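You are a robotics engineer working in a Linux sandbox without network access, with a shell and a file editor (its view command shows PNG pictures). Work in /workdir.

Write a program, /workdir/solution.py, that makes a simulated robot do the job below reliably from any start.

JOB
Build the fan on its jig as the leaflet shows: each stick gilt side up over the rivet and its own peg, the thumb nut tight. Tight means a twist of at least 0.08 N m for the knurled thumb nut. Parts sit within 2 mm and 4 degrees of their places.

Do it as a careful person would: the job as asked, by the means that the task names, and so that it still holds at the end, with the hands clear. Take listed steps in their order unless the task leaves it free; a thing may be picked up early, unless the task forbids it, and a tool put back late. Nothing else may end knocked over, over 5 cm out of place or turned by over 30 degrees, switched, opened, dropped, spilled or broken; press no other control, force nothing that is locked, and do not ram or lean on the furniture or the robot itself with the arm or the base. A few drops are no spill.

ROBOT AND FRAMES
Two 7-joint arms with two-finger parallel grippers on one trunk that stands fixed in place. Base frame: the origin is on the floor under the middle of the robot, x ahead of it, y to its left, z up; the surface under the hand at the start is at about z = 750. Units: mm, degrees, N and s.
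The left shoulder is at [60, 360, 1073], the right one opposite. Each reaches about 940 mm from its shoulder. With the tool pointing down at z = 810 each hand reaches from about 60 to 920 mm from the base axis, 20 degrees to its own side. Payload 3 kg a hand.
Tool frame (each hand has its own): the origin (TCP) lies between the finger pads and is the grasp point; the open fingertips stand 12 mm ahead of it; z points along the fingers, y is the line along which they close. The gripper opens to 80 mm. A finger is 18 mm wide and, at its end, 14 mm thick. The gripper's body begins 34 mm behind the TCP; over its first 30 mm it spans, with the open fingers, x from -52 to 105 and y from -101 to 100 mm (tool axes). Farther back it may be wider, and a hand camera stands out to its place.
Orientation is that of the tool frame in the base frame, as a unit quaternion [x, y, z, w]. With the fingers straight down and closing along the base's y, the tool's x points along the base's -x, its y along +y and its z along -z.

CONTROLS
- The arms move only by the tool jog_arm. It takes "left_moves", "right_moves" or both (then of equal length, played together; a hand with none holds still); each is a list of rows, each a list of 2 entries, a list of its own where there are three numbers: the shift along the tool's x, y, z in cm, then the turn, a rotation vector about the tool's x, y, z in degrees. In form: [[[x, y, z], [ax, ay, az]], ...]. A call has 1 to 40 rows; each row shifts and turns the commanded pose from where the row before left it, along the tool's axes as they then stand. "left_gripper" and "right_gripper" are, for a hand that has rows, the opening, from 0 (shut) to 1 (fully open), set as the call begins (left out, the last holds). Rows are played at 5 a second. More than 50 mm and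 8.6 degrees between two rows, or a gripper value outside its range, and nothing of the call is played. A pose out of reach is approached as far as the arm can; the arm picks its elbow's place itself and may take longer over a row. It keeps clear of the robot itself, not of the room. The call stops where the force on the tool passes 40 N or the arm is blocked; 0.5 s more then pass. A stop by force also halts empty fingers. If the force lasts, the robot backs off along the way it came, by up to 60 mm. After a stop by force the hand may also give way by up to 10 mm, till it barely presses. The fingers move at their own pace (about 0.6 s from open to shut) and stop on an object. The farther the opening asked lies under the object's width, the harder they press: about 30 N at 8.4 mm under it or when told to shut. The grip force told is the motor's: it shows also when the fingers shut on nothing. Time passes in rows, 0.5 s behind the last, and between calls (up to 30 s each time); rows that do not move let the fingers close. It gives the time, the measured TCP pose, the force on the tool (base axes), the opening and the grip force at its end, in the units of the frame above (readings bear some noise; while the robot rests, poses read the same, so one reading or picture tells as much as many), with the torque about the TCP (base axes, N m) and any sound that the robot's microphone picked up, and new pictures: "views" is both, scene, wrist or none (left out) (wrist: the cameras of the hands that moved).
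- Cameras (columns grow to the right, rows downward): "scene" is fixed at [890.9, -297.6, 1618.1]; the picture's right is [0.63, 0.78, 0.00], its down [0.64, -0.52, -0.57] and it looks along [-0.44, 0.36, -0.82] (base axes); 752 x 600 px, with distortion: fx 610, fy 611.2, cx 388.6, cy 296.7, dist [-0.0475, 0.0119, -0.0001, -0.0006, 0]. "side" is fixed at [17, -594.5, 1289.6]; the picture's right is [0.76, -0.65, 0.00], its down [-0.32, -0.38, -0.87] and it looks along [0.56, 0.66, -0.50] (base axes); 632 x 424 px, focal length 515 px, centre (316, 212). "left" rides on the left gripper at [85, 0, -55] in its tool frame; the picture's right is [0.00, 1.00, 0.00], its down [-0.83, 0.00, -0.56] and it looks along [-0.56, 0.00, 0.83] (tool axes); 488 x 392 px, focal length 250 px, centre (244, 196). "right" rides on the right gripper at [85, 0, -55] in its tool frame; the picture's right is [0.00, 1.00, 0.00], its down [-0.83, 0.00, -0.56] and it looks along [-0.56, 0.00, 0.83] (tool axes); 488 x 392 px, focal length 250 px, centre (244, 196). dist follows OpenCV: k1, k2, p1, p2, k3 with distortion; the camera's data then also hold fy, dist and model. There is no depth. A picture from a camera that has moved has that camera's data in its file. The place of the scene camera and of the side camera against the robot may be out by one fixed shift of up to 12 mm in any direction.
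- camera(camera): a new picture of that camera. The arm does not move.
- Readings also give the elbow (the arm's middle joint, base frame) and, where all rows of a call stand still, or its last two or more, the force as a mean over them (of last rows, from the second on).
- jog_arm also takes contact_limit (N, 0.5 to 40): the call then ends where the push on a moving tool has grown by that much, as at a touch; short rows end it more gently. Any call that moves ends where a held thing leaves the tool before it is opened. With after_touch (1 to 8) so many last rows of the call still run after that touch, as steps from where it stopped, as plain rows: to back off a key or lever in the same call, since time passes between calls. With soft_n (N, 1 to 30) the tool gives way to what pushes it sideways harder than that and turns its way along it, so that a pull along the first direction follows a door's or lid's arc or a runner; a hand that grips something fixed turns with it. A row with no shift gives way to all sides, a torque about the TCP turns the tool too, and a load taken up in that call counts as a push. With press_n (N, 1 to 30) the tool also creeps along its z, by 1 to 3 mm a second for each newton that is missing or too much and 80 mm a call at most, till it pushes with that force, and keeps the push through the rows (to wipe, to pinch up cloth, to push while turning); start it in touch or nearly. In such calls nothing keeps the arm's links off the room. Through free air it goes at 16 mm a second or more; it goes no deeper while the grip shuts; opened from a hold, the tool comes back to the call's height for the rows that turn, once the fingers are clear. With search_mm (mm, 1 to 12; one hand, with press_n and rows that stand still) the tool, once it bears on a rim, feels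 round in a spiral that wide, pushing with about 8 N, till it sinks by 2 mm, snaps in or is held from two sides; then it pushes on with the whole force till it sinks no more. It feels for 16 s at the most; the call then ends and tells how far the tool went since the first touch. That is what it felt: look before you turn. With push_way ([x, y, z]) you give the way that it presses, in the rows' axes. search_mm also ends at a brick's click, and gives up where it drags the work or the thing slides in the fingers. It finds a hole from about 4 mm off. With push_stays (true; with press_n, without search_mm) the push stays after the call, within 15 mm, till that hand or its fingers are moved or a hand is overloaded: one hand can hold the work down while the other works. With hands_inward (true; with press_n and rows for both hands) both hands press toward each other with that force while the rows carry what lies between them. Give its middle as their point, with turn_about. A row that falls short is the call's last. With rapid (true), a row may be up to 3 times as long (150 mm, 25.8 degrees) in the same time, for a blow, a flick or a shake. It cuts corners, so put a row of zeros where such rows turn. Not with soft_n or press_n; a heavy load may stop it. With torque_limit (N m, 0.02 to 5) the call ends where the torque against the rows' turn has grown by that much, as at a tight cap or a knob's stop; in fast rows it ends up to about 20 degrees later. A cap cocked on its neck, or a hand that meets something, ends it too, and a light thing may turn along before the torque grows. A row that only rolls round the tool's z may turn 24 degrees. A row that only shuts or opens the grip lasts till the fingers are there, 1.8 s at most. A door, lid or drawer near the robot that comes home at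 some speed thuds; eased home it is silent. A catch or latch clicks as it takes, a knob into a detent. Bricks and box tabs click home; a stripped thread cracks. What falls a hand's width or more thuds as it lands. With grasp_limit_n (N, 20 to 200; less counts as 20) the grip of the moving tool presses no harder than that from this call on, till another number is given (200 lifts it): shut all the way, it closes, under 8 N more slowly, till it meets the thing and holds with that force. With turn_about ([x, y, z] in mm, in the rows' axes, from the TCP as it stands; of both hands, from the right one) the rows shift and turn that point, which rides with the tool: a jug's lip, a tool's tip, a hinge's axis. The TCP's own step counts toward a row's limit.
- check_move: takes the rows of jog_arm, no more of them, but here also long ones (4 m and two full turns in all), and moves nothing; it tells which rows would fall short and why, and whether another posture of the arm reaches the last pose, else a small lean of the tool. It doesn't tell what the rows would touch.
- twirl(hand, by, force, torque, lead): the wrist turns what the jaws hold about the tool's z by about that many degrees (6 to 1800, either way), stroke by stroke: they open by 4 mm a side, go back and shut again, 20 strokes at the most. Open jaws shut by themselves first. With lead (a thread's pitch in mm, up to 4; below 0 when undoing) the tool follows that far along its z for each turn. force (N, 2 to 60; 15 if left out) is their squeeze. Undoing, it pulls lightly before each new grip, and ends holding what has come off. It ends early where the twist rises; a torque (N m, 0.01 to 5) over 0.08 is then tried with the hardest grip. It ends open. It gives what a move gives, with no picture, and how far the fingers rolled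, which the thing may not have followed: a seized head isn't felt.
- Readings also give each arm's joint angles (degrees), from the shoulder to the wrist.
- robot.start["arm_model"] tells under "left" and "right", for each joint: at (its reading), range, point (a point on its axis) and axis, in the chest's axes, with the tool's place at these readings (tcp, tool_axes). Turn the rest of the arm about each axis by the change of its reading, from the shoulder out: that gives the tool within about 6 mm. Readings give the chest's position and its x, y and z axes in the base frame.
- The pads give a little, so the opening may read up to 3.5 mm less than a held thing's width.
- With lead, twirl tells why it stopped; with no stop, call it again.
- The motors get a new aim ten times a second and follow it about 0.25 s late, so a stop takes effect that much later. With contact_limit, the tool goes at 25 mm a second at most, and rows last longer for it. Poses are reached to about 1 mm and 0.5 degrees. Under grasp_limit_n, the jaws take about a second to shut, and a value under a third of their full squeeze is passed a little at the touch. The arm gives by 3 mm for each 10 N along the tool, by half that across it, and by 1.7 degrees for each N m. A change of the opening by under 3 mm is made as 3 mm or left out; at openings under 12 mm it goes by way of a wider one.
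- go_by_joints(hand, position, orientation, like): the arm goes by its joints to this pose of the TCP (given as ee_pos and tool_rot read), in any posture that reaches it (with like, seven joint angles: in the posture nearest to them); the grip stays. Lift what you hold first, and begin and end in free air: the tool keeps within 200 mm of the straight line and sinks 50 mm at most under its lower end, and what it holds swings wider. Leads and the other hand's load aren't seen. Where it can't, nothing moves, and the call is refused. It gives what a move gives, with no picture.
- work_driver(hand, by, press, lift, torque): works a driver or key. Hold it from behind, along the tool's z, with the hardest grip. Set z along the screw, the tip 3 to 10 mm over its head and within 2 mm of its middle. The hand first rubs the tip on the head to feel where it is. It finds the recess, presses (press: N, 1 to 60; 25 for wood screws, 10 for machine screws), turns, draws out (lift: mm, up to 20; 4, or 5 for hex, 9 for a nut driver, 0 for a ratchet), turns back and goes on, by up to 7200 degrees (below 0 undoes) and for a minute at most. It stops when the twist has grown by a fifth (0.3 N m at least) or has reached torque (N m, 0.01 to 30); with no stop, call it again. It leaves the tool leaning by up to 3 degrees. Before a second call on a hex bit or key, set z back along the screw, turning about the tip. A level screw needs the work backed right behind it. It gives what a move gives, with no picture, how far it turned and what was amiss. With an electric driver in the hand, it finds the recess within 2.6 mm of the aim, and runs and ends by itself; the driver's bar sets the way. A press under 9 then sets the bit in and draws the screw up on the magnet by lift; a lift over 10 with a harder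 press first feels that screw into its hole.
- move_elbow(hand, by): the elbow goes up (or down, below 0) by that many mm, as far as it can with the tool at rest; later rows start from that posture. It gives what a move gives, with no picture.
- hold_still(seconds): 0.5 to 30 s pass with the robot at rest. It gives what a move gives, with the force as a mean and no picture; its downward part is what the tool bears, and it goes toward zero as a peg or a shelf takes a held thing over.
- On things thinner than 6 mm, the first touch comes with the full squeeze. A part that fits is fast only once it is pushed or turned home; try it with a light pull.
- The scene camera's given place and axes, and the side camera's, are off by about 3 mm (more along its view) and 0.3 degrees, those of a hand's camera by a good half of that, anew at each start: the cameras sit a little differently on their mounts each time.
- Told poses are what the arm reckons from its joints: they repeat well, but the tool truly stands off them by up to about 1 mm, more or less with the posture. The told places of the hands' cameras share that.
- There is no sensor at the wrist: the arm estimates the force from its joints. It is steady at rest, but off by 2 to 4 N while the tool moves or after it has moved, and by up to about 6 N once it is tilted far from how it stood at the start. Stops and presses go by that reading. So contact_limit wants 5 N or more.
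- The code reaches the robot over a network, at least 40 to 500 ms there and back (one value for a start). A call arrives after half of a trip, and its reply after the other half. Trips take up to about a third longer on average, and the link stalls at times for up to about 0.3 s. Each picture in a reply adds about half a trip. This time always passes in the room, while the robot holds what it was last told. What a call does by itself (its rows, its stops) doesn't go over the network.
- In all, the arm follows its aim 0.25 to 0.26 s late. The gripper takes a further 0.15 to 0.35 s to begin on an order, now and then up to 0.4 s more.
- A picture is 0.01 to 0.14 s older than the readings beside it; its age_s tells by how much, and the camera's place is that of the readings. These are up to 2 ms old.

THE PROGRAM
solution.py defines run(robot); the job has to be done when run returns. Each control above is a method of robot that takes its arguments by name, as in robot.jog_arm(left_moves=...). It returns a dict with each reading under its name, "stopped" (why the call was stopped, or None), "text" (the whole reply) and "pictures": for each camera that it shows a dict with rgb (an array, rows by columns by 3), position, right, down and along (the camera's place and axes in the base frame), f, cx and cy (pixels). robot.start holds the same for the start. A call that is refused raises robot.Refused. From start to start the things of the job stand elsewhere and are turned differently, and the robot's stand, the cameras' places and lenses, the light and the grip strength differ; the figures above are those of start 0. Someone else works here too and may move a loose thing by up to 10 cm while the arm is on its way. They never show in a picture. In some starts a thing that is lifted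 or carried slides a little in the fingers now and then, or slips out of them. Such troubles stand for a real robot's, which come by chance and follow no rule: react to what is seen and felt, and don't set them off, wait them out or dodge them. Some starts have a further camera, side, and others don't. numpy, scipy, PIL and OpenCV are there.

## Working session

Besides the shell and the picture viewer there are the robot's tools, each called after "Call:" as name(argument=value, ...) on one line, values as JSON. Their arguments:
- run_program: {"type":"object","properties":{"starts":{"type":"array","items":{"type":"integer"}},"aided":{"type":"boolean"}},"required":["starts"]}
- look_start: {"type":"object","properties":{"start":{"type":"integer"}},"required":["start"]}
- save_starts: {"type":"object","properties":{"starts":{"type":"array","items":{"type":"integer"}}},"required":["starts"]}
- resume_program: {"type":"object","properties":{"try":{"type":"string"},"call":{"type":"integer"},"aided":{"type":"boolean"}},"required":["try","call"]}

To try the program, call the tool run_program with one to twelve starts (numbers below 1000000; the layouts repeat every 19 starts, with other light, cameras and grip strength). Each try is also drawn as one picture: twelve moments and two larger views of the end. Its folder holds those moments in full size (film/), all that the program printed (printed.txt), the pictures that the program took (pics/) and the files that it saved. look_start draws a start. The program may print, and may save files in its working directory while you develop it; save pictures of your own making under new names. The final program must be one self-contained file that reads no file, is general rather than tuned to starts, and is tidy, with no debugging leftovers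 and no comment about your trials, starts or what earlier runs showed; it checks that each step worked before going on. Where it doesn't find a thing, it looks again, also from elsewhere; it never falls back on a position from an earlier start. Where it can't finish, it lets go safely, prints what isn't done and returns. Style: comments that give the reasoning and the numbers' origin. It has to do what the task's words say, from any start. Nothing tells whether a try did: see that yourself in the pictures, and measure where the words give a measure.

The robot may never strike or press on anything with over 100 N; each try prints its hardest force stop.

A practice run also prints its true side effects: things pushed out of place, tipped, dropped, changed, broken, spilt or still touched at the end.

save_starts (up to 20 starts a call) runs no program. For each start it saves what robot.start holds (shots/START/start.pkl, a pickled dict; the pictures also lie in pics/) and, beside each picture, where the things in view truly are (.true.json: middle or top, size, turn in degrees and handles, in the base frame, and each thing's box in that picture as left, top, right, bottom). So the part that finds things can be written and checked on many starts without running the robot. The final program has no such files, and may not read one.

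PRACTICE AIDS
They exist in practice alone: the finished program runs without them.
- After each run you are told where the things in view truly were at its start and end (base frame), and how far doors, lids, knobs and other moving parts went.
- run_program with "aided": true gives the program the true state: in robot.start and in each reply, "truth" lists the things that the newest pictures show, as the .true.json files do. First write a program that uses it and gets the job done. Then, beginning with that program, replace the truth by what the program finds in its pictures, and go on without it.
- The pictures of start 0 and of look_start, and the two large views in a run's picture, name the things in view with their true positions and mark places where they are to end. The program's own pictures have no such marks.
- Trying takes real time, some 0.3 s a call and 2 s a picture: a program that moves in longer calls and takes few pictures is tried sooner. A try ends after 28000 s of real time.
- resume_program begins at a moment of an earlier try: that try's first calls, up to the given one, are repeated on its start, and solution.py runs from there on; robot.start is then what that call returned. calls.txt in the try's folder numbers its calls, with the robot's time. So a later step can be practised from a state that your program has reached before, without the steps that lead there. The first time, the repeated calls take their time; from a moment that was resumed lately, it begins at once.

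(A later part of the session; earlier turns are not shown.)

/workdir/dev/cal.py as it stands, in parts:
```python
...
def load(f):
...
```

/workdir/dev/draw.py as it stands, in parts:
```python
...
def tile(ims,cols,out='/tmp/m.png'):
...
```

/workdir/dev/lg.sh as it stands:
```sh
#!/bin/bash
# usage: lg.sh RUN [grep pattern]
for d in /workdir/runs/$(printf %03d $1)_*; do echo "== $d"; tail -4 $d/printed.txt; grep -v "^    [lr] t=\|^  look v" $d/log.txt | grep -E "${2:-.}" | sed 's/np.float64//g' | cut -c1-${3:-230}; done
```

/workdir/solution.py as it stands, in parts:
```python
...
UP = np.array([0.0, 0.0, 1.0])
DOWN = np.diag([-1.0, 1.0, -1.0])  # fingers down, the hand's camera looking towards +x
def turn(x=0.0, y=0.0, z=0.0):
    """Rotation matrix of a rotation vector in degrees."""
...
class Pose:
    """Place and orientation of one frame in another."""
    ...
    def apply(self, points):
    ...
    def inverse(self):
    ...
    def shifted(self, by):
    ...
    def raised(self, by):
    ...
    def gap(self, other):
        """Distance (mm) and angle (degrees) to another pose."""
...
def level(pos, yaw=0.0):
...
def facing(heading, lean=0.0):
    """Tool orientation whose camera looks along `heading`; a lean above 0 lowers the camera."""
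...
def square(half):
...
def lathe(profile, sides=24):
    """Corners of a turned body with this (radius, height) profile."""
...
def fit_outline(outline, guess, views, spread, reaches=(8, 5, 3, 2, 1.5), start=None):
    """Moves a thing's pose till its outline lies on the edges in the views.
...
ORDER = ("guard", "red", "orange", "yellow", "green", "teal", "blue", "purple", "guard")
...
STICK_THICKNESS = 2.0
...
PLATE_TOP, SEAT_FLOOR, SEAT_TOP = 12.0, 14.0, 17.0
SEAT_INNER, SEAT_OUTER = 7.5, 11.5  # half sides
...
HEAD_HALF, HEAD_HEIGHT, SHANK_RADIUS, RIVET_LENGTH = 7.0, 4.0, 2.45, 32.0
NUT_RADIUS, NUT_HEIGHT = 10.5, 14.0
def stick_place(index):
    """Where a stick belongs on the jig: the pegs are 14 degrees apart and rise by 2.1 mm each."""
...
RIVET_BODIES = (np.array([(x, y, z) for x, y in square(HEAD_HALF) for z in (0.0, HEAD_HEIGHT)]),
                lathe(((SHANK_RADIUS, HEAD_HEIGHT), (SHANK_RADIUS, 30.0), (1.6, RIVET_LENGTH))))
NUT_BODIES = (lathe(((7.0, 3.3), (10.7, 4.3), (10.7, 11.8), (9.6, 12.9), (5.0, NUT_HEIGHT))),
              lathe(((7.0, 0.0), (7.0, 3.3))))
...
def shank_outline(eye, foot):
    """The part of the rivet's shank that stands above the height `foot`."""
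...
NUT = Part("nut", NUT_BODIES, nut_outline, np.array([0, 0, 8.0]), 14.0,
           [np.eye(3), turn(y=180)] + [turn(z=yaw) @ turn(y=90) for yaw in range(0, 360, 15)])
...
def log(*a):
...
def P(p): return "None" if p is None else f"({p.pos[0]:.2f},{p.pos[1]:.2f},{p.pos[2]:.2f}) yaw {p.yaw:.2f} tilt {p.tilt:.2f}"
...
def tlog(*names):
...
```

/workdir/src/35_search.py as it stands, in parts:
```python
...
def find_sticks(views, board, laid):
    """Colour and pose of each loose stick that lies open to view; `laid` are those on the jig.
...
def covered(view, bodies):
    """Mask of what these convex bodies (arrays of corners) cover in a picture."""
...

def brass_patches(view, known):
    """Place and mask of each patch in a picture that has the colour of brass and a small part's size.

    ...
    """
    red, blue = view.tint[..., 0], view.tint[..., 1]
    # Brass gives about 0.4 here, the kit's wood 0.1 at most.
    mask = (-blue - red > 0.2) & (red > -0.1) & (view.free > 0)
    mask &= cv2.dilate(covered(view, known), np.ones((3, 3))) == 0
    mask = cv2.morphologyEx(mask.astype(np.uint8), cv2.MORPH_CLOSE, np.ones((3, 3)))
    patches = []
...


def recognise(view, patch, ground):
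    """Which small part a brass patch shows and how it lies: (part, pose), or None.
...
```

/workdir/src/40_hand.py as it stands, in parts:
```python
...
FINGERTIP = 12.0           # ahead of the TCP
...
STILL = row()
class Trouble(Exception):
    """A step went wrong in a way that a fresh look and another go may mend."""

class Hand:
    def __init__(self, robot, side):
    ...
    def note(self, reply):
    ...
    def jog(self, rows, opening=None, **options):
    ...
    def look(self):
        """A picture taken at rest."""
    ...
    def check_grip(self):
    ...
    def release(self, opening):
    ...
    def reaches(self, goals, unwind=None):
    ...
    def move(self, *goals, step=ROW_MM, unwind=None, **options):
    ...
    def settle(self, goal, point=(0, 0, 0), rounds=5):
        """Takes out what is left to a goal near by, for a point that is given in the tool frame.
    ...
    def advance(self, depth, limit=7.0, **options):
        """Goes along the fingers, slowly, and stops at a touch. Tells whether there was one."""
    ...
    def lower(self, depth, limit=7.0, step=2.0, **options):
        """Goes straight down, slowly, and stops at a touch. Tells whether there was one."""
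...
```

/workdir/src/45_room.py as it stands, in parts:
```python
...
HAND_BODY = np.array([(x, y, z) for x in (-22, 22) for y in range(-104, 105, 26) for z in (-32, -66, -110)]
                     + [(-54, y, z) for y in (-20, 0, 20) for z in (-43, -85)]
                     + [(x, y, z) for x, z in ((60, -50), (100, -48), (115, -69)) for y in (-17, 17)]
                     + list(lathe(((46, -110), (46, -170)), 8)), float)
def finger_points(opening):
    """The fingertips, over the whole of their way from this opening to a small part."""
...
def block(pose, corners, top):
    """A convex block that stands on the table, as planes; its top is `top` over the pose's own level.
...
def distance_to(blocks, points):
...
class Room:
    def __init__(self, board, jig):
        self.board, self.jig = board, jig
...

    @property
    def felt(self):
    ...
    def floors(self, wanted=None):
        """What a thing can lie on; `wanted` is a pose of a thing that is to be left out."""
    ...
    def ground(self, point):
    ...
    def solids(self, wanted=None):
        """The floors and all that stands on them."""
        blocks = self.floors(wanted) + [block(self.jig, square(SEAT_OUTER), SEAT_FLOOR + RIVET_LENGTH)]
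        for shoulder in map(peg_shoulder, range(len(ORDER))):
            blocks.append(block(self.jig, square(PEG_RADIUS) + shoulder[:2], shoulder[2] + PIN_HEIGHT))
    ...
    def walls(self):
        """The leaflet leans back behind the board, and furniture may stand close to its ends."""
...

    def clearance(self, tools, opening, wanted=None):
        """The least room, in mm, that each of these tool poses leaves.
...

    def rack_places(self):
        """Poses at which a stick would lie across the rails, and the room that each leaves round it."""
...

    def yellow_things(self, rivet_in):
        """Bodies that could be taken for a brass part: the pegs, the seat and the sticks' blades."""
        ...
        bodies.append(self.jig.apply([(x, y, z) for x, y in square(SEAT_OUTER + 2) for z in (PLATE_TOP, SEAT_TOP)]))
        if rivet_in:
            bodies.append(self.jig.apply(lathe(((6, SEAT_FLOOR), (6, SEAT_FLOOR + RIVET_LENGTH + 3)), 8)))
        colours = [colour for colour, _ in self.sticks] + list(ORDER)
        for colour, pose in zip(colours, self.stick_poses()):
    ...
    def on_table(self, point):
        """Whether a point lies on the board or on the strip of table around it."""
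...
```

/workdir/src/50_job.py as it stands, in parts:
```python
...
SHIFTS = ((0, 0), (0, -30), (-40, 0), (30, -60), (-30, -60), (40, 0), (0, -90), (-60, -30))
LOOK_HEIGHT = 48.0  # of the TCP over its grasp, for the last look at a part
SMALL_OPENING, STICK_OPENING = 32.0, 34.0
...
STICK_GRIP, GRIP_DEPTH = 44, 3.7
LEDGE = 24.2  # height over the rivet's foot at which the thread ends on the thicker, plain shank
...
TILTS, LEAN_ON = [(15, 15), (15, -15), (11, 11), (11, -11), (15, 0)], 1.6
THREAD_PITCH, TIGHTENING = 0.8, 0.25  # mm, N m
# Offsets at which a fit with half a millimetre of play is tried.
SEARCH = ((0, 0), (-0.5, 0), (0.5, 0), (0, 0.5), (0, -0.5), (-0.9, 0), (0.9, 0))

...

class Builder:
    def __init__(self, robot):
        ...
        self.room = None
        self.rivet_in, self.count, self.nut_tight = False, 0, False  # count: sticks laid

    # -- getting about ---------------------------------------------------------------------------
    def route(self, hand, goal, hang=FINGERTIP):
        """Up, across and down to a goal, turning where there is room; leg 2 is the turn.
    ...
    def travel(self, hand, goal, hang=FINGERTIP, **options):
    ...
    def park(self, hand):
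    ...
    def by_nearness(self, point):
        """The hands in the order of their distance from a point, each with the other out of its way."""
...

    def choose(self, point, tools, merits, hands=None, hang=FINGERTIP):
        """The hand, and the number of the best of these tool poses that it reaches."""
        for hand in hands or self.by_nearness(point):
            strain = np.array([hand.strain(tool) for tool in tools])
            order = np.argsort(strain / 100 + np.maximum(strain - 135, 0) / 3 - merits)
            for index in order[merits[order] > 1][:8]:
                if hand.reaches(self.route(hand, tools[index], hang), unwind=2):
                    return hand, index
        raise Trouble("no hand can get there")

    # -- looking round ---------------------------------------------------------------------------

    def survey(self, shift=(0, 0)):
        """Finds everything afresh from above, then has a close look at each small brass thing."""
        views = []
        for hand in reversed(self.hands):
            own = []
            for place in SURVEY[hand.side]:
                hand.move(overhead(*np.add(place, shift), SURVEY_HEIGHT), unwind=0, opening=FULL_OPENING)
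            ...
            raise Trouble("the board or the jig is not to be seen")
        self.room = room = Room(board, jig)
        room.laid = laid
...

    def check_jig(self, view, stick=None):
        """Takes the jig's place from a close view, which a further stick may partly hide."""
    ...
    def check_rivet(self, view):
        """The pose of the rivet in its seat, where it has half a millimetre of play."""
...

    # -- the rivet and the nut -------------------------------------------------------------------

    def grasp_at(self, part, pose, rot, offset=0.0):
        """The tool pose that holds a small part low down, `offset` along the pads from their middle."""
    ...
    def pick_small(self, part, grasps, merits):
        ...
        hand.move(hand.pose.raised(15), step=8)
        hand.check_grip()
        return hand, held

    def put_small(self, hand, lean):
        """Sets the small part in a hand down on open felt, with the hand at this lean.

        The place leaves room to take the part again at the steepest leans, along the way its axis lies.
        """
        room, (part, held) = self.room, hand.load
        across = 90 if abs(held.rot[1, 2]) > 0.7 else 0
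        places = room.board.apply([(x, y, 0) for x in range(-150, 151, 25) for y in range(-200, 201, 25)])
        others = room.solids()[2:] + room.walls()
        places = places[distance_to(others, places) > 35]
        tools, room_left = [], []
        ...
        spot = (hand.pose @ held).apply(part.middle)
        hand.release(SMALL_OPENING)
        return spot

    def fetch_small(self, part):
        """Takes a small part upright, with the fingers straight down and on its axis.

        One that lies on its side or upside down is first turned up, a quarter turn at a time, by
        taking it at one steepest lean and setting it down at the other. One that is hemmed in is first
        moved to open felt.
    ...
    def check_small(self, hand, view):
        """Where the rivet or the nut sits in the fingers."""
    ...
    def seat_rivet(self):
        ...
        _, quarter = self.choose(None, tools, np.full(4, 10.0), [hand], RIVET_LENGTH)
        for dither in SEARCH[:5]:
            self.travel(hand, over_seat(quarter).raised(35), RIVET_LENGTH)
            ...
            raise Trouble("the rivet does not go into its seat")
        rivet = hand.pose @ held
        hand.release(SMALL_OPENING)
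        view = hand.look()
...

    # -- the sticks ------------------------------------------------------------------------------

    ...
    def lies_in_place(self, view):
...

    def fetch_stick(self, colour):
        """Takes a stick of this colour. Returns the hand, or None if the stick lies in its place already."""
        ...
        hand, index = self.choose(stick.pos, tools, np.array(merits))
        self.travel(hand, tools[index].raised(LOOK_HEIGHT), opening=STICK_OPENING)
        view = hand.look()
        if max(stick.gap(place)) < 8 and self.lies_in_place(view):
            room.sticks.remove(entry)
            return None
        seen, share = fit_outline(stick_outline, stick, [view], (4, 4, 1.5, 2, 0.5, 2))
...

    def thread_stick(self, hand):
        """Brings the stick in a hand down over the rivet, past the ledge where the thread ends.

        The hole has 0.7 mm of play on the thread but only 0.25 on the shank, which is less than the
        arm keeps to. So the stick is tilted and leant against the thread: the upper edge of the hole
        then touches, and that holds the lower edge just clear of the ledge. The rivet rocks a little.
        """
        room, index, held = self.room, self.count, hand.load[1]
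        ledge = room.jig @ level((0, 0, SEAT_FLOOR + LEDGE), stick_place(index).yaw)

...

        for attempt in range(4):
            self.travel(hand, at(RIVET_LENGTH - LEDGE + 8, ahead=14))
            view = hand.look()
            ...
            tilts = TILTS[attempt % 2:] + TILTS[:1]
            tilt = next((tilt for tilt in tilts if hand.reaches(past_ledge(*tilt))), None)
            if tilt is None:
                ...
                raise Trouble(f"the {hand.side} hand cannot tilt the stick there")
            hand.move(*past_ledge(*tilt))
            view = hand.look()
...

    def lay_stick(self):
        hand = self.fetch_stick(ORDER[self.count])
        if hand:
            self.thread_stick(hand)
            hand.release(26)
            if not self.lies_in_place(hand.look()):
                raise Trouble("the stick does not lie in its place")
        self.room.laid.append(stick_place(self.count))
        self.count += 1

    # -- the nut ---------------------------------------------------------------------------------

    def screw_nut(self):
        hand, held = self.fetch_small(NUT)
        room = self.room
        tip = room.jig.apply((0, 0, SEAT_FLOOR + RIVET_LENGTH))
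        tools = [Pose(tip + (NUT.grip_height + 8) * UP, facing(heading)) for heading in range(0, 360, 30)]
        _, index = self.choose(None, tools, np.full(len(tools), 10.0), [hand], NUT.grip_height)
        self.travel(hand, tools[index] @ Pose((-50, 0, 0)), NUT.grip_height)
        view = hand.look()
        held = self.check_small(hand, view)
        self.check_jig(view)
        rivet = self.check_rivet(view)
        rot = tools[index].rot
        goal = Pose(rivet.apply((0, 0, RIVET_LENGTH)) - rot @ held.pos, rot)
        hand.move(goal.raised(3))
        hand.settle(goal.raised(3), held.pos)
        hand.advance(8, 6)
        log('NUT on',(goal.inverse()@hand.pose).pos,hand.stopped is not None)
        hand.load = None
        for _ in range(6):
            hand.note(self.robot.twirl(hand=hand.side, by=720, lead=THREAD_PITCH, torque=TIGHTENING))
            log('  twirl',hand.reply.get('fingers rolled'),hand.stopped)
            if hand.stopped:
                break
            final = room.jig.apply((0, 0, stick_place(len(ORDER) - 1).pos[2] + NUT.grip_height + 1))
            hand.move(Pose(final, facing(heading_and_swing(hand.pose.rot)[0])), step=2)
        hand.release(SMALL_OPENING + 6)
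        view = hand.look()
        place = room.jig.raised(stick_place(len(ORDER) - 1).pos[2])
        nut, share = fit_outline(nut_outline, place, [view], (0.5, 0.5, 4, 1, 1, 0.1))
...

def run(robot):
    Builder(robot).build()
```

View /tmp/m.png

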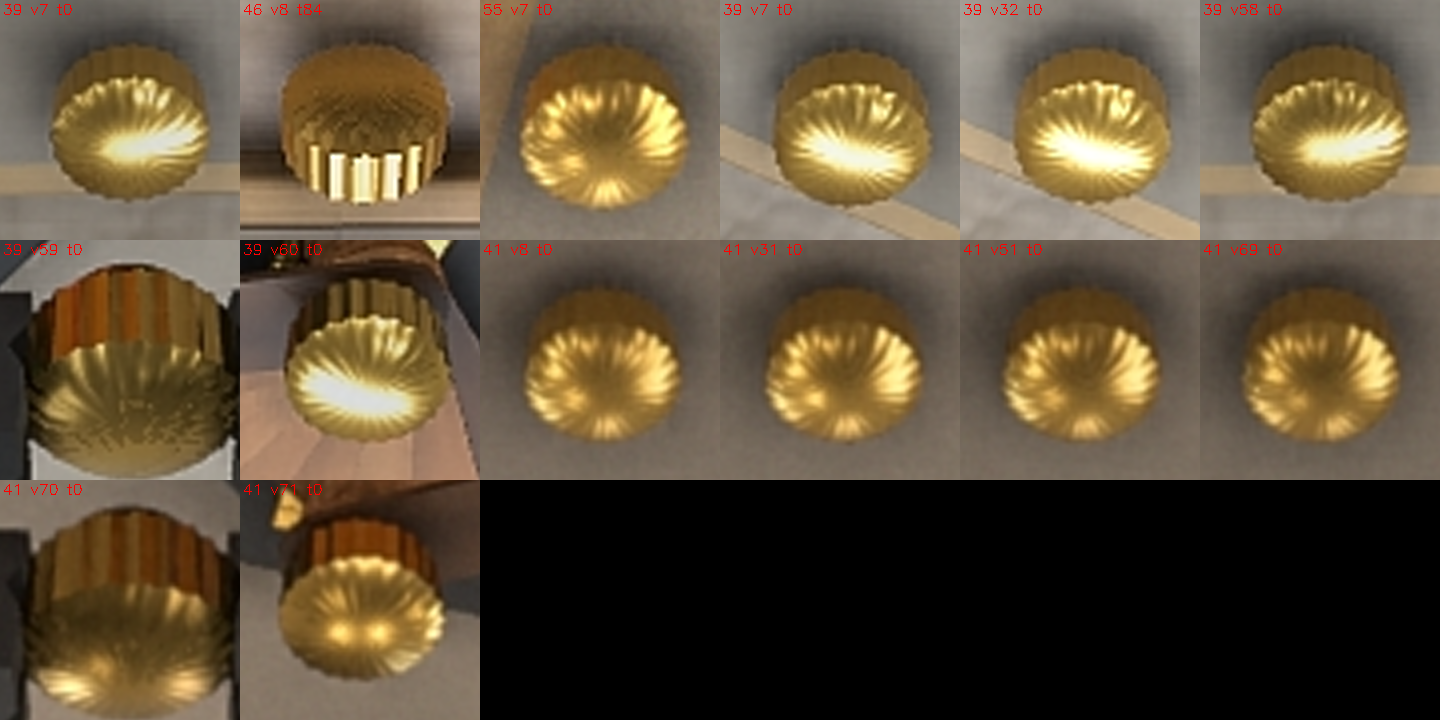

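```bash
cd /workdir; cp -r src src_v31; python - <<'E'
import re
s=open('src/50_job.py').read()
def rep(a,b,cnt=1):
    global s
    assert s.count(a)>=1,a
    s=s.replace(a,b) if cnt==0 else s.replace(a,b,cnt)
def between(a,b,new):
    global s
    i=s.index(a); j=s.index(b,i)
    s=s[:i]+new+s[j:]

rep('''        self.rivet_in, self.count, self.nut_tight = False, 0, False  # count: sticks laid
''','''        self.count, self.nut_tight = 0, False  # count: sticks laid
''')
between('    def choose(','    # -- looking round','''    def choose(self, point, tools, merits, hands=None, hang=FINGERTIP):
        """The hand, and the number of the best of these tool poses that it reaches.

        Poses with a merit of 1 or less are left out, and so are those close to one that was out of reach.
        """
        for hand in self.by_nearness(point) if hands is None else hands:
            strain = np.array([hand.strain(tool) for tool in tools])
            cost = strain / 100 + np.maximum(strain - 135, 0) / 3 - merits
            failed = []
            for index in sorted(np.flatnonzero(np.asarray(merits) > 1), key=lambda index: cost[index]):
                if len(failed) < 40 and not any(np.all(np.less(tools[index].gap(tool), (30, 18)))
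                                                for tool in failed):
                    if hand.reaches(self.route(hand, tools[index], hang), unwind=2):
                        return hand, index
                    failed.append(tools[index])
        raise OutOfReach("no hand can get there")

''')
between('        self.room = room = Room(board, jig)','    def check_jig(','''        self.room = room = Room(board, jig, laid)
        room.sticks = find_sticks(views, board, [jig @ place for place in laid])
        if self.count in (0, len(ORDER)):
            view = self.look_closely(jig.apply((0, 0, SEAT_FLOOR + RIVET_LENGTH - NUT.grip_height)))
            self.check_jig(view)
            room.rivet_in = self.count > 0 or self.rivet_stands(view)
            room.nut_on = self.count > 0 and self.nut_height(view) is not None
        spots = []
        for view in views:
            for place, _ in brass_patches(view, room.yellow_things()):
                if room.on_table(place) and all(np.linalg.norm(place - spot) > 20 for spot in spots):
                    spots.append(place)
        log('SURVEY',P(board),P(jig),[(c,round(q.pos[2]),round(q.tilt)) for c,q in room.sticks],spots,[h.mount for h in self.hands])
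        for spot in spots:
            if len(room.smalls) + room.rivet_in + room.nut_on < 2 and all(
                    np.linalg.norm(pose.pos - spot) > 25 for pose in room.smalls.values()):
                self.inspect(spot)

    def look_closely(self, point):
        """A view, from as near as there is room, of a small thing that stands on this point."""
        tools = [Pose(point + (NUT.grip_height + LOOK_HEIGHT) * UP - back * turn(z=heading)[:, 0],
                      facing(heading, lean)) for heading in range(0, 360, 15) for lean, back in ((0, 0), (20, 9))]
        hand, index = self.choose(point, tools, self.room.clearance(tools, SMALL_OPENING) - np.tile((0, 5), 24))
        self.travel(hand, tools[index], opening=SMALL_OPENING)
        return hand.look()

    def inspect(self, spot):
        """Looks at a place from close by and notes the small parts that lie there."""
        room = self.room
        try:
            view = self.look_closely(np.append(spot[:2], room.ground(spot)))
        except OutOfReach:
            return
        for place, patch in brass_patches(view, room.yellow_things()):
            if room.on_table(place) and np.linalg.norm(place - spot) < 40:
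                found = recognise(view, patch, room.ground)
                if found:
                    room.smalls[found[0].name] = found[1]
                    log('FOUND',found[0].name,P(found[1])); tlog(found[0].name)

''')
between('    # -- the rivet and the nut','    def grasp_at(','''    def rivet_stands(self, view):
        """Whether the bare rivet stands in its seat; cocked on the rim it would lean by 12 degrees."""
        seat = self.room.jig.raised(SEAT_FLOOR)
        rivet, share = fit_outline(lambda eye: shank_outline(eye, HEAD_HEIGHT), seat, [view], (1, 1, 1, 3, 3, 0.1))
        brass = brass_share(view, [rivet.apply(RIVET_BODIES[1])])
        log('RIVET',P(seat.inverse()@rivet),round(share,2),round(brass,2)); tlog('rivet')
        return share > 0.5 and brass > 0.4 and rivet.tilt < 4 and abs(rivet.pos[2] - seat.pos[2]) < 2

    def nut_height(self, view):
        """How far the nut stands over the thread's end; None if it isn't on the rivet."""
        end = self.room.jig.raised(SEAT_FLOOR + LEDGE)
        nut, share = max((fit_outline(nut_outline, end.raised(height), [view], (0.5, 0.5, 3, 1, 1, 0.1))
                          for height in (0, 5)), key=lambda fit: fit[1])
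        brass = brass_share(view, [nut.apply(NUT_BODIES[0])])
        log('NUT',P(end.inverse()@nut),round(share,2),round(brass,2)); tlog('nut')
        return nut.pos[2] - end.pos[2] if share > 0.6 and brass > 0.4 else None

    # -- the rivet and the nut -------------------------------------------------------------------

''')
between('        rivet = hand.pose @ held\n','    # -- the sticks ---','''        hand.release(SMALL_OPENING)
        view = hand.look()
        self.check_jig(view)
        if not self.rivet_stands(view):
            raise Trouble("the rivet does not stand in its seat")
        self.room.rivet_in = True

''')
rep("for dither in SEARCH[:5]:","for dither in SEARCH:")
rep('''# Offsets at which a fit with half a millimetre of play is tried.
SEARCH = ((0, 0), (-0.5, 0), (0.5, 0), (0, 0.5), (0, -0.5), (-0.9, 0), (0.9, 0))''',
'''# Offsets at which the rivet's head, with its half a millimetre of play, is tried in the seat.
SEARCH = ((0, 0), (-0.6, 0), (0.6, 0), (0, 0.6), (0, -0.6), (-1.2, 0), (1.2, 0))''')

between('    def fetch_stick(','        self.travel(hand, tools[index].raised(LOOK_HEIGHT), opening=STICK_OPENING)','''    def can_thread(self, hand):
        """Whether a hand has the reach, and its wrist the range, to thread the next stick."""
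        ledge = self.room.jig @ level((0, 0, SEAT_FLOOR + LEDGE), stick_place(self.count).yaw)
        held = Pose((STICK_GRIP, 0, FINGERTIP - GRIP_DEPTH), DOWN)
        way = self.route(hand, over_ledge(ledge, held, 10))
        return any(hand.reaches(way + past_ledge(ledge, held, *tilt, steps=2), unwind=2) for tilt in TILTS[:2])

    def choose_stick(self, colour):
        """A loose stick of this colour, a hand and its grasp, and whether that hand can thread it too."""
        place = self.room.jig @ stick_place(self.count)
        choice = sorted((pose for name, pose in self.room.sticks if name == colour),
                        key=lambda pose: pose.gap(place)[1])
        for direct, stick in itertools.product((True, False), choice):
            tools, _, _, merits = zip(*self.stick_grasps(stick, stick))
            hands = (hand for hand in self.by_nearness(stick.pos) if not direct or self.can_thread(hand))
            try:
                hand, index = self.choose(None, tools, np.array(merits), hands)
                return stick, hand, tools[index], direct
            except OutOfReach:
                continue
        raise Trouble(f"no {colour} stick is to be seen within reach")

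    def fetch_stick(self, stick, hand, grasp):
        """Takes the next stick. Returns False if it turns out to lie in its place already."""
        room, colour = self.room, ORDER[self.count]
        place = room.jig @ stick_place(self.count)
        others = [entry for entry in room.sticks if entry[1] is not stick]
''')
rep("self.travel(hand, tools[index].raised(LOOK_HEIGHT), opening=STICK_OPENING)","self.travel(hand, grasp.raised(LOOK_HEIGHT), opening=STICK_OPENING)")
rep('''            room.sticks.remove(entry)
            return None''','''            room.sticks = others
            return False''')
rep('''        room.sticks.remove(entry)
''','''        room.sticks = others
''')
rep('''        hand.check_grip()
        return hand

    def put_stick(self, hand):
        """Lays the stick in a hand on a free stretch of the rails."""
        colour, held = hand.load
        places, room_left = self.room.rack_places()
        tools = [place @ held.inverse() for place in places]
        ways = np.array([tool.gap(hand.pose)[0] for tool in tools])
        _, index = self.choose(None, tools, np.minimum(room_left, 15) + 5 - ways / 100, [hand])
''','''        hand.check_grip()
        return True

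    def put_stick(self, hand, side):
        """Lays the stick in a hand on a free stretch of the rails, if it can be on this side (+1: left)."""
        colour, held = hand.load
        places, room_left = self.room.rack_places()
        tools = [place @ held.inverse() for place in places]
        ways = np.array([tool.gap(hand.pose)[0] for tool in tools])
        wanted = [side * self.room.board.inverse().apply(place.pos)[1] > 0 for place in places]
        merits = np.minimum(room_left, 12) + 8 + 8 * np.array(wanted) - ways / 100
        _, index = self.choose(None, tools, merits * (self.room.clearance(tools, STICK_OPENING, body=True) > 0), [hand])
''')
between('    def thread_stick(','        for attempt in range(4):','''    def thread_stick(self, hand):
        """Brings the stick in a hand down over the rivet, past the ledge, and onto the stick before."""
        room, index, held = self.room, self.count, hand.load[1]
        ledge = room.jig @ level((0, 0, SEAT_FLOOR + LEDGE), stick_place(index).yaw)

        def at(height, pitch=0.0):
            return over_ledge(ledge, held, height, pitch)

''')
rep("self.travel(hand, at(RIVET_LENGTH - LEDGE + 8, ahead=14))","self.travel(hand, at(RIVET_LENGTH - LEDGE + 8).shifted(14 * ledge.rot[:, 0]))")
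rep("hand.reaches(past_ledge(*tilt))","hand.reaches(past_ledge(ledge, held, *tilt))")
rep("hand.move(*past_ledge(*tilt))","hand.move(*past_ledge(ledge, held, *tilt))")
rep('''class Builder:''','''def over_ledge(ledge, held, height, pitch=0.0, roll=0.0, lean=0.0):
    """The tool pose that has a stick's hole this high over the ledge, tilted about the hole's middle."""
    middle = Pose((-lean, -np.sign(roll) * lean, height + STICK_THICKNESS / 2), turn(y=-pitch) @ turn(x=roll))
    return ledge @ middle @ Pose(STICK_THICKNESS / 2 * UP) @ held.inverse()


def past_ledge(ledge, held, pitch, roll, steps=5):
    """Tool poses that take a stick from the rivet's thread down onto its thicker, plain shank.

    The hole has 0.7 mm of play on the thread but only 0.25 on the shank, which is less than the arm
    keeps to. So the stick is tilted and leant against the thread: the upper edge of the hole then
    touches, and that holds the lower edge just clear of the ledge. The rivet rocks a little.
    """
    shares = np.arange(1, steps + 1) / steps
    way = ([(3.5, k * pitch, k * roll, k * LEAN_ON) for k in shares]
           + [(3.5 - 4.9 * k, pitch, roll, LEAN_ON) for k in shares]
           + [(-2.2 + 0.8 * k, 4 + k * (pitch - 4), k * roll, k * LEAN_ON) for k in 1 - shares])
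    return [over_ledge(ledge, held, *station) for station in way]


class Builder:''')
between('    def lay_stick(','def run(robot)','''    def lay_stick(self):
        stick, hand, grasp, direct = self.choose_stick(ORDER[self.count])
        if not direct and self.fetch_stick(stick, hand, grasp):
            self.put_stick(hand, -hand.sign)
            stick, hand, grasp, _ = self.choose_stick(ORDER[self.count])
        if self.fetch_stick(stick, hand, grasp):
            self.thread_stick(hand)
            hand.release(26)
            if not self.lies_in_place(hand.look()):
                raise Trouble("the stick does not lie in its place")
        self.room.laid.append(stick_place(self.count))
        self.count += 1

    # -- the nut ---------------------------------------------------------------------------------

    def over_rivet(self, height, hands=None):
        """A hand, and its pose for holding the nut this high over the thread's end."""
        point = self.room.jig.apply((0, 0, SEAT_FLOOR + LEDGE + height + NUT.grip_height))
        tools = [Pose(point, facing(heading)) for heading in range(0, 360, 20)]
        hand, index = self.choose(point, tools, np.full(len(tools), 10.0), hands, NUT.grip_height)
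        return hand, tools[index]

    def start_nut(self):
        """Sets the nut on the rivet's tip. Returns the hand, which still holds it."""
        hand, _ = self.fetch_small(NUT)
        _, tool = self.over_rivet(RIVET_LENGTH - LEDGE + 8, [hand])
        self.travel(hand, tool @ Pose((-50, 0, 0)), NUT.grip_height)  # the nut must not hide the rivet
        view = hand.look()
        held = self.check_small(hand, view)
        self.check_jig(view)
        goal = Pose(self.check_rivet(view).apply((0, 0, RIVET_LENGTH + 3)) - tool.rot @ held.pos, tool.rot)
        hand.move(goal)
        hand.settle(goal, held.pos)
        hand.check_grip()
        hand.advance(8, 6)
        log('NUT on',(goal.inverse()@hand.pose).pos,hand.stopped is not None)
        return hand

    def screw_nut(self):
        """Runs the nut down in rounds of two turns, looking after each, until the twist has risen."""
        hand = None if self.room.nut_on else self.start_nut()
        height = 2.0
        for _ in range(8):
            if not (hand and hand.load):
                hand, tool = self.over_rivet(max(height - 1, 0), hand and [hand])
                self.travel(hand, tool.raised(12), opening=SMALL_OPENING + 4)
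                hand.settle(tool.raised(12), rounds=1)
                hand.lower(12)
            hand.note(self.robot.twirl(hand=hand.side, by=720, lead=THREAD_PITCH, torque=TIGHTENING))
            log('  twirl',hand.reply.get('fingers rolled'),hand.stopped)
            resisted = hand.stopped is not None
            hand.release(SMALL_OPENING + 4)
            view = hand.look()
            self.check_jig(view)
            height = self.nut_height(view)
            if height is None:
                raise Trouble("the nut is not on the rivet")
            if resisted and height < 1.5:
                self.nut_tight = True
                return
        raise Trouble("the nut does not run down")

    # -- the whole -------------------------------------------------------------------------------

    def put_down(self, hand):
        """Sets down what a hand holds: in a good place if it can, or else just where it is."""
        try:
            if hand.load[0] in ORDER:
                self.put_stick(hand, hand.sign)
            else:
                self.put_small(hand, 0)
        except (Trouble, self.robot.Refused):
            if hand.opening > 2.0:
                hand.lower(hand.pose.pos[2] - self.room.ground(hand.pose.pos) - FINGERTIP)
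                hand.release(hand.opening + 14)

    def clear_hands(self):
        """Empties the hands and takes them out of the way, the lower one first."""
        for hand in sorted(self.hands, key=lambda hand: hand.pose.pos[2]):
            hand.jog([STILL])
            if hand.load and hand.opening > 2.0:
                self.put_down(hand)
            hand.load = None
            self.park(hand)

    def steps(self):
        """Does the steps that are left, and yields after each."""
        if not self.room.rivet_in:
            self.seat_rivet()
        while self.count < len(ORDER):
            self.lay_stick()
            yield
        self.screw_nut()

    def undone(self):
        left = [] if self.room and self.room.rivet_in else ["the rivet"]
        left += [f"the {colour} stick" for colour in ORDER[self.count:]]
        return left + ([] if self.nut_tight else ["the thumb nut"])

    def build(self):
        failures = 0
        while not self.nut_tight and failures < len(SHIFTS):
            try:
                self.survey(SHIFTS[failures])
                for _ in self.steps():
                    failures = 0
            except (Trouble, self.robot.Refused) as trouble:
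                print(f"Looking again: {trouble}")
                log('TROUBLE',trouble)
                failures += 1
            if self.room:
                self.clear_hands()
        print("Not done: " + ", ".join(self.undone()) if self.undone() else "The fan is built.")


''')
open('src/50_job.py','w').write(s)

s=open('src/45_room.py').read()
between('    def __init__(self, board, jig):','    @property','''    def __init__(self, board, jig, laid):
        self.board, self.jig = board, jig
        self.laid = laid  # poses, in the jig's frame, of the sticks that are on it
        self.sticks = []  # colour and pose of the loose sticks
        self.smalls = {}  # poses of the rivet and the nut, by name, while they lie loose
        self.rivet_in, self.nut_on = True, len(laid) == len(ORDER)  # till a close look tells otherwise

''')
rep('''        blocks = self.floors(wanted) + [block(self.jig, square(SEAT_OUTER), SEAT_FLOOR + RIVET_LENGTH)]
''','''        top = SEAT_FLOOR + RIVET_LENGTH + NUT_HEIGHT * self.nut_on if self.rivet_in else SEAT_TOP
        blocks = self.floors(wanted) + [block(self.jig, square(SEAT_OUTER), top)]
''')
rep("def yellow_things(self, rivet_in):","def yellow_things(self):")
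rep('''        if rivet_in:
            bodies.append(self.jig.apply(lathe(((6, SEAT_FLOOR), (6, SEAT_FLOOR + RIVET_LENGTH + 3)), 8)))
''','''        if self.rivet_in:
            bodies.append(self.jig.apply(lathe(((6, SEAT_FLOOR), (6, SEAT_FLOOR + RIVET_LENGTH + 3)), 8)))
''')
between('    def clearance(','    def rack_places','''    def room_for(self, points, tools, wanted=None):
        """The least room, in mm, that points of the tool have at each of these tool poses."""
        places = np.array([tool.apply(points) for tool in tools])
        return distance_to(self.solids(wanted) + self.walls(), places).min(axis=1)

    def clearance(self, tools, opening, wanted=None):
        """The fingers always come close to what they pick from, so the body's room counts on from there."""
        fingers, body = (self.room_for(points, tools, wanted) for points in (finger_points(opening), HAND_BODY))
        return np.where(fingers < 4, np.minimum(fingers, body), np.minimum(body, 20))

''')
open('src/45_room.py','w').write(s)

s=open('src/50_job.py').read()
rep("merits * (self.room.clearance(tools, STICK_OPENING, body=True) > 0)","merits * (self.room.room_for(HAND_BODY, tools) > 0)")
open('src/50_job.py','w').write(s)

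s=open('src/40_hand.py').read()
rep('''class Hand:''','''class OutOfReach(Trouble):
    pass


class Hand:''')
open('src/40_hand.py','w').write(s)

s=open('src/35_search.py').read()
rep('''def brass_patches(view, known):''','''def brass_mask(view):
    red, blue = view.tint[..., 0], view.tint[..., 1]
    # Brass gives about 0.4 here, the kit's wood 0.1 at most.
    return (-blue - red > 0.2) & (red > -0.1) & (view.free > 0)


def brass_share(view, bodies):
    """How much of what is to be seen of these bodies has the colour of brass."""
    shape = covered(view, bodies) & view.free
    return np.sum(shape & brass_mask(view)) / max(shape.sum(), 1)


def brass_patches(view, known):''')
rep('''    red, blue = view.tint[..., 0], view.tint[..., 1]
    # Brass gives about 0.4 here, the kit's wood 0.1 at most.
    mask = (-blue - red > 0.2) & (red > -0.1) & (view.free > 0)
    mask &= cv2.dilate(covered(view, known), np.ones((3, 3))) == 0
''','''    mask = brass_mask(view) & (cv2.dilate(covered(view, known), np.ones((3, 3))) == 0)
''')
open('src/35_search.py','w').write(s)
E
cat > dev/xnut.py <<'E'

def run(robot):
    b=Builder(robot)
    for k in range(3):
        try:
            b.survey(SHIFTS[k])
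            for i in range(9):
                b.count=i
                r=[]
                for h in b.by_nearness(b.room.jig.pos): r.append((h.side,b.can_thread(h)))
                log('CAN',i,round((b.room.jig@stick_place(i)).yaw),r)
            b.count=0
            h,held=b.fetch_small(NUT)
            b.check_small(h,h.look())
            log('GOT'); tlog('nut')
            return
        except Trouble as t:
            log('TROUBLE',t); b.clear_hands()
E
dev/build.sh dev/xnut.py; python -c "import ast;ast.parse(open('/workdir/solution.py').read())"; cat dev/build.sh
```

```text
#!/bin/bash
# usage: build.sh [extra files]  -> solution.py with the development wrapper
cd /workdir && cat src/*.py dev/wrap.py "$@" > solution.py && python3 -m py_compile solution.py
```

Call:
run_program(starts=[46,50], aided=true)

```text
start 46: the program ran to its end; ended at 98 s after 66 calls; force stops 0; side effects: fan nut is still touched; picture: runs/032_start46/film.png
truly, at the start (base frame, mm): fan jig middle [543.0, 100.0, 780.0], turned -90.0 degrees; fan rivet middle [347.0, 225.0, 775.0], turned -90.0 degrees; fan guard stick middle [423.0, 397.0, 770.0], turned 90.0 degrees; red fan stick middle [588.0, -196.0, 770.0], turned -90.0 degrees; orange fan stick middle [553.0, 397.0, 770.0], turned 90.0 degrees; yellow fan stick middle [393.0, -196.0, 770.0], turned -90.0 degrees; green fan stick middle [653.0, -196.0, 770.0], turned -90.0 degrees; teal fan stick middle [488.0, 397.0, 770.0], turned 90.0 degrees; blue fan stick middle [458.0, -196.0, 770.0], turned -90.0 degrees; purple fan stick middle [618.0, 397.0, 770.0], turned 90.0 degrees; fan guard stick middle [523.0, -196.0, 770.0], turned -90.0 degrees; knurled thumb nut middle [326.0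, 133.0, 760.0], turned 74.0 degrees; fan kit board middle [518.0, 100.0, 759.0], turned -90.0 degrees; fan leaflet middle [824.0, 89.0, 883.0], turned -93.0 degrees
truly, at the end (base frame, mm): fan jig middle [543.0, 100.0, 780.0], turned -90.0 degrees; fan rivet middle [347.0, 225.0, 775.0], turned -90.0 degrees; fan guard stick middle [423.0, 397.0, 770.0], turned 90.0 degrees; red fan stick middle [588.0, -196.0, 770.0], turned -90.0 degrees; orange fan stick middle [553.0, 397.0, 770.0], turned 90.0 degrees; yellow fan stick middle [393.0, -196.0, 770.0], turned -90.0 degrees; green fan stick middle [653.0, -196.0, 770.0], turned -90.0 degrees; teal fan stick middle [488.0, 397.0, 770.0], turned 90.0 degrees; blue fan stick middle [458.0, -196.0, 770.0], turned -90.0 degrees; purple fan stick middle [618.0, 397.0, 770.0], turned 90.0 degrees; fan guard stick middle [523.0, -196.0, 770.0], turned -90.0 degrees; knurled thumb nut middle [366.0, 176.0, 781.0], turned -131.0 degrees; fan kit board middle [518.0, 100.0, 759.0], turned -90.0 degrees

start 50: the program ran to its end; ended at 65 s after 47 calls; force stops 0; side effects: fan nut is still touched; picture: runs/032_start50/film.png
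truly, at the start (base frame, mm): fan jig middle [474.0, 52.0, 780.0], turned -17.0 degrees; fan rivet middle [274.0, -166.0, 766.0], turned -81.0 degrees; fan guard stick middle [373.0, 347.0, 770.0], turned 90.0 degrees; red fan stick middle [538.0, -246.0, 770.0], turned -90.0 degrees; orange fan stick middle [503.0, 347.0, 770.0], turned 90.0 degrees; yellow fan stick middle [343.0, -246.0, 770.0], turned -90.0 degrees; green fan stick middle [603.0, -246.0, 770.0], turned -90.0 degrees; teal fan stick middle [438.0, 347.0, 770.0], turned 90.0 degrees; blue fan stick middle [408.0, -246.0, 770.0], turned -90.0 degrees; purple fan stick middle [568.0, 347.0, 770.0], turned 90.0 degrees; fan guard stick middle [473.0, -246.0, 770.0], turned -90.0 degrees; knurled thumb nut middle [257.0, -131.0, 757.0], turned -104.0 degrees; fan kit board middle [468.0, 50.0, 759.0], turned -90.0 degrees; fan leaflet middle [781.0, -20.0, 883.0], turned -91.0 degrees
truly, at the end (base frame, mm): fan jig middle [474.0, 52.0, 780.0], turned -17.0 degrees; fan rivet middle [274.0, -166.0, 766.0], turned -81.0 degrees; fan guard stick middle [373.0, 347.0, 770.0], turned 90.0 degrees; red fan stick middle [538.0, -246.0, 770.0], turned -90.0 degrees; orange fan stick middle [503.0, 347.0, 770.0], turned 90.0 degrees; yellow fan stick middle [343.0, -246.0, 770.0], turned -90.0 degrees; green fan stick middle [603.0, -246.0, 770.0], turned -90.0 degrees; teal fan stick middle [438.0, 347.0, 770.0], turned 90.0 degrees; blue fan stick middle [408.0, -246.0, 770.0], turned -90.0 degrees; purple fan stick middle [568.0, 347.0, 770.0], turned 90.0 degrees; fan guard stick middle [473.0, -246.0, 770.0], turned -90.0 degrees; knurled thumb nut middle [257.0, -132.0, 772.0], turned -104.0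 degrees; fan kit board middle [468.0, 50.0, 759.0], turned -90.0 degrees; label roll middle [270.0, 820.0, 925.0], turned 90.0 degrees
```

```bash
cd /workdir; dev/lg.sh 32 . 250; python dev/mont.py runs/032_start50 3 1 v007 v008 v009 v010 v011 v012
```

```text
== /workdir/runs/032_start46
  jig (463.21,100.68,760.05) yaw 0.19 tilt 0.22 0.99
RIVET (1.99,0.69,-0.09) yaw -0.01 tilt 2.35 0.37 0.18
  TRUE fan rivet [347.0, 225.0, 775.0] -90.0 0 [759.0, 791.0]
SURVEY (517.42,100.18,758.73) yaw 0.07 tilt 0.00 (462.40,100.02,760.31) yaw 0.11 tilt 0.08 [('orange', 772, 2), ('blue', 772, 2), ('teal', 772, 1), ('red', 772, 3), ('purple', 772, 3), ('yellow', 772, 2), ('green', 772, 4), ('guard', 772, 1), ('guard
  recognise [((1.77), 'rivet', 1), ((1.75), 'rivet', 1), ((1.73), 'rivet', 1), ((1.57), 'rivet', 1), ((1.57), 'rivet', 1)]
FOUND rivet (347.38,224.63,758.60) yaw 1.20 tilt 0.88
  TRUE fan rivet [347.0, 225.0, 775.0] -90.0 0 [759.0, 791.0]
  recognise [((1.76), 'nut', 92), ((1.76), 'nut', 89), ((1.72), 'nut', 89), ((1.67), 'nut', 88), ((1.66), 'nut', 92)]
FOUND nut (334.39,135.05,760.88) yaw 9.72 tilt 92.12
  TRUE knurled thumb nut [326.0, 133.0, 760.0] 74.0 84 [746.0, 774.0]
CAN 0 56 [('left', True), ('right', True)]
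CAN 1 42 [('left', True), ('right', True)]
CAN 2 28 [('left', True), ('right', True)]
CAN 3 14 [('left', True), ('right', True)]
CAN 4 0 [('left', True), ('right', True)]
CAN 5 -14 [('left', True), ('right', True)]
CAN 6 -28 [('left', True), ('right', True)]
CAN 7 -42 [('left', True), ('right', True)]
CAN 8 -56 [('left', True), ('right', True)]
PICK nut left (324.91,134.05,766.17) yaw -178.99 tilt 149.00 (1.0138497613670268, array([  0., -31.,  -0.])) 20.0
  seen (332.76,133.34,760.58) yaw -9.24 tilt 91.19 0.99
  TRUE knurled thumb nut [326.0, 133.0, 760.0] 74.0 84 [746.0, 774.0]
    check left hand would fall short: row 4, 5, 6 (row 4: joint 3 at its end (1 is at the shoulder); short by 5.0 mm and 8.0 degrees; another posture of the arm reaches the last pose)
PUT nut (363.00,172.50,773.84) yaw 30.00 tilt 130.00 (-150.0, array([-0., 50.,  0.])) 14.053654304815154
  recognise [((1.88), 'nut', 1), ((1.82), 'nut', 179), ((1.77), 'nut', 90), ((1.75), 'nut', 89), ((1.74), 'nut', 89)]
FOUND nut (366.40,175.07,758.69) yaw -0.87 tilt 0.60
  TRUE knurled thumb nut [366.0, 175.0, 766.0] -131.0 0 [759.0, 773.0]
PICK nut left (366.36,174.93,772.61) yaw 100.00 tilt 180.00 (-80.00000000000003, array([0., 0., 0.])) 20.0
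  seen (366.44,174.87,758.43) yaw -3.61 tilt 0.41 0.96
  TRUE knurled thumb nut [366.0, 175.0, 766.0] -131.0 0 [759.0, 773.0]
  held (0.41,0.05,14.57) yaw 103.43 tilt 179.66 -> (0.89,0.12,13.38) yaw 104.31 tilt 179.30 1.0
GOT
  TRUE knurled thumb nut [366.0, 176.0, 781.0] -131.0 0 [774.0, 789.0]
== /workdir/runs/032_start50
  jig (451.78,-24.68,759.93) yaw 72.89 tilt 0.15 0.98
RIVET (0.05,-0.19,-0.25) yaw 0.29 tilt 8.36 0.45 0.28
  TRUE fan rivet [274.0, -166.0, 766.0] -81.0 0 [750.0, 782.0]
SURVEY (466.85,49.09,758.85) yaw 0.01 tilt 0.01 (450.01,-25.63,760.10) yaw 73.06 tilt 0.15 [('red', 772, 1), ('blue', 772, 3), ('green', 772, 3), ('teal', 772, 2), ('yellow', 771, 1), ('guard', 772, 2), ('purple', 772, 3), ('guard', 771, 2), ('orange
  recognise [((1.83), 'nut', 0), ((1.83), 'nut', 180), ((1.63), 'nut', 91), ((1.61), 'nut', 91), ((1.6), 'nut', 90)]
FOUND nut (257.86,-132.00,750.00) yaw 1.58 tilt 0.47
  TRUE knurled thumb nut [257.0, -131.0, 757.0] -104.0 180 [750.0, 764.0]
  recognise [((1.82), 'rivet', 1), ((1.8), 'rivet', 1), ((1.77), 'rivet', 1), ((1.74), 'rivet', 1), ((1.58), 'rivet', 99)]
FOUND rivet (274.62,-165.50,749.88) yaw 8.23 tilt 1.19
  TRUE fan rivet [274.0, -166.0, 766.0] -81.0 0 [750.0, 782.0]
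CAN 0 129 [('right', True), ('left', True)]
CAN 1 115 [('right', True), ('left', True)]
CAN 2 101 [('right', True), ('left', True)]
CAN 3 87 [('right', True), ('left', True)]
CAN 4 73 [('right', True), ('left', True)]
CAN 5 59 [('right', True), ('left', True)]
CAN 6 45 [('right', True), ('left', True)]
CAN 7 31 [('right', True), ('left', True)]
CAN 8 17 [('right', True), ('left', True)]
PICK nut right (257.93,-132.08,763.94) yaw -30.00 tilt 180.00 (150.0, array([0., 0., 0.])) 20.0
  seen (258.37,-130.98,749.67) yaw -1.31 tilt 0.39 0.96
  TRUE knurled thumb nut [257.0, -131.0, 757.0] -104.0 180 [750.0, 764.0]
  held (1.00,-0.05,13.92) yaw -28.71 tilt 179.66 -> (1.56,-0.03,12.39) yaw -27.40 tilt 178.51 0.88
GOT
  TRUE knurled thumb nut [257.0, -132.0, 772.0] -104.0 178 [765.0, 780.0]
missing runs/032_start50/v011.png
missing runs/032_start50/v012.png[ WARN:0@0.018] global loadsave.cpp:275 findDecoder imread_('runs/032_start50/v011.png'): can't open/read file: check file path/integrity
[ WARN:0@0.018] global loadsave.cpp:275 findDecoder imread_('runs/032_start50/v012.png'): can't open/read file: check file path/integrity
```

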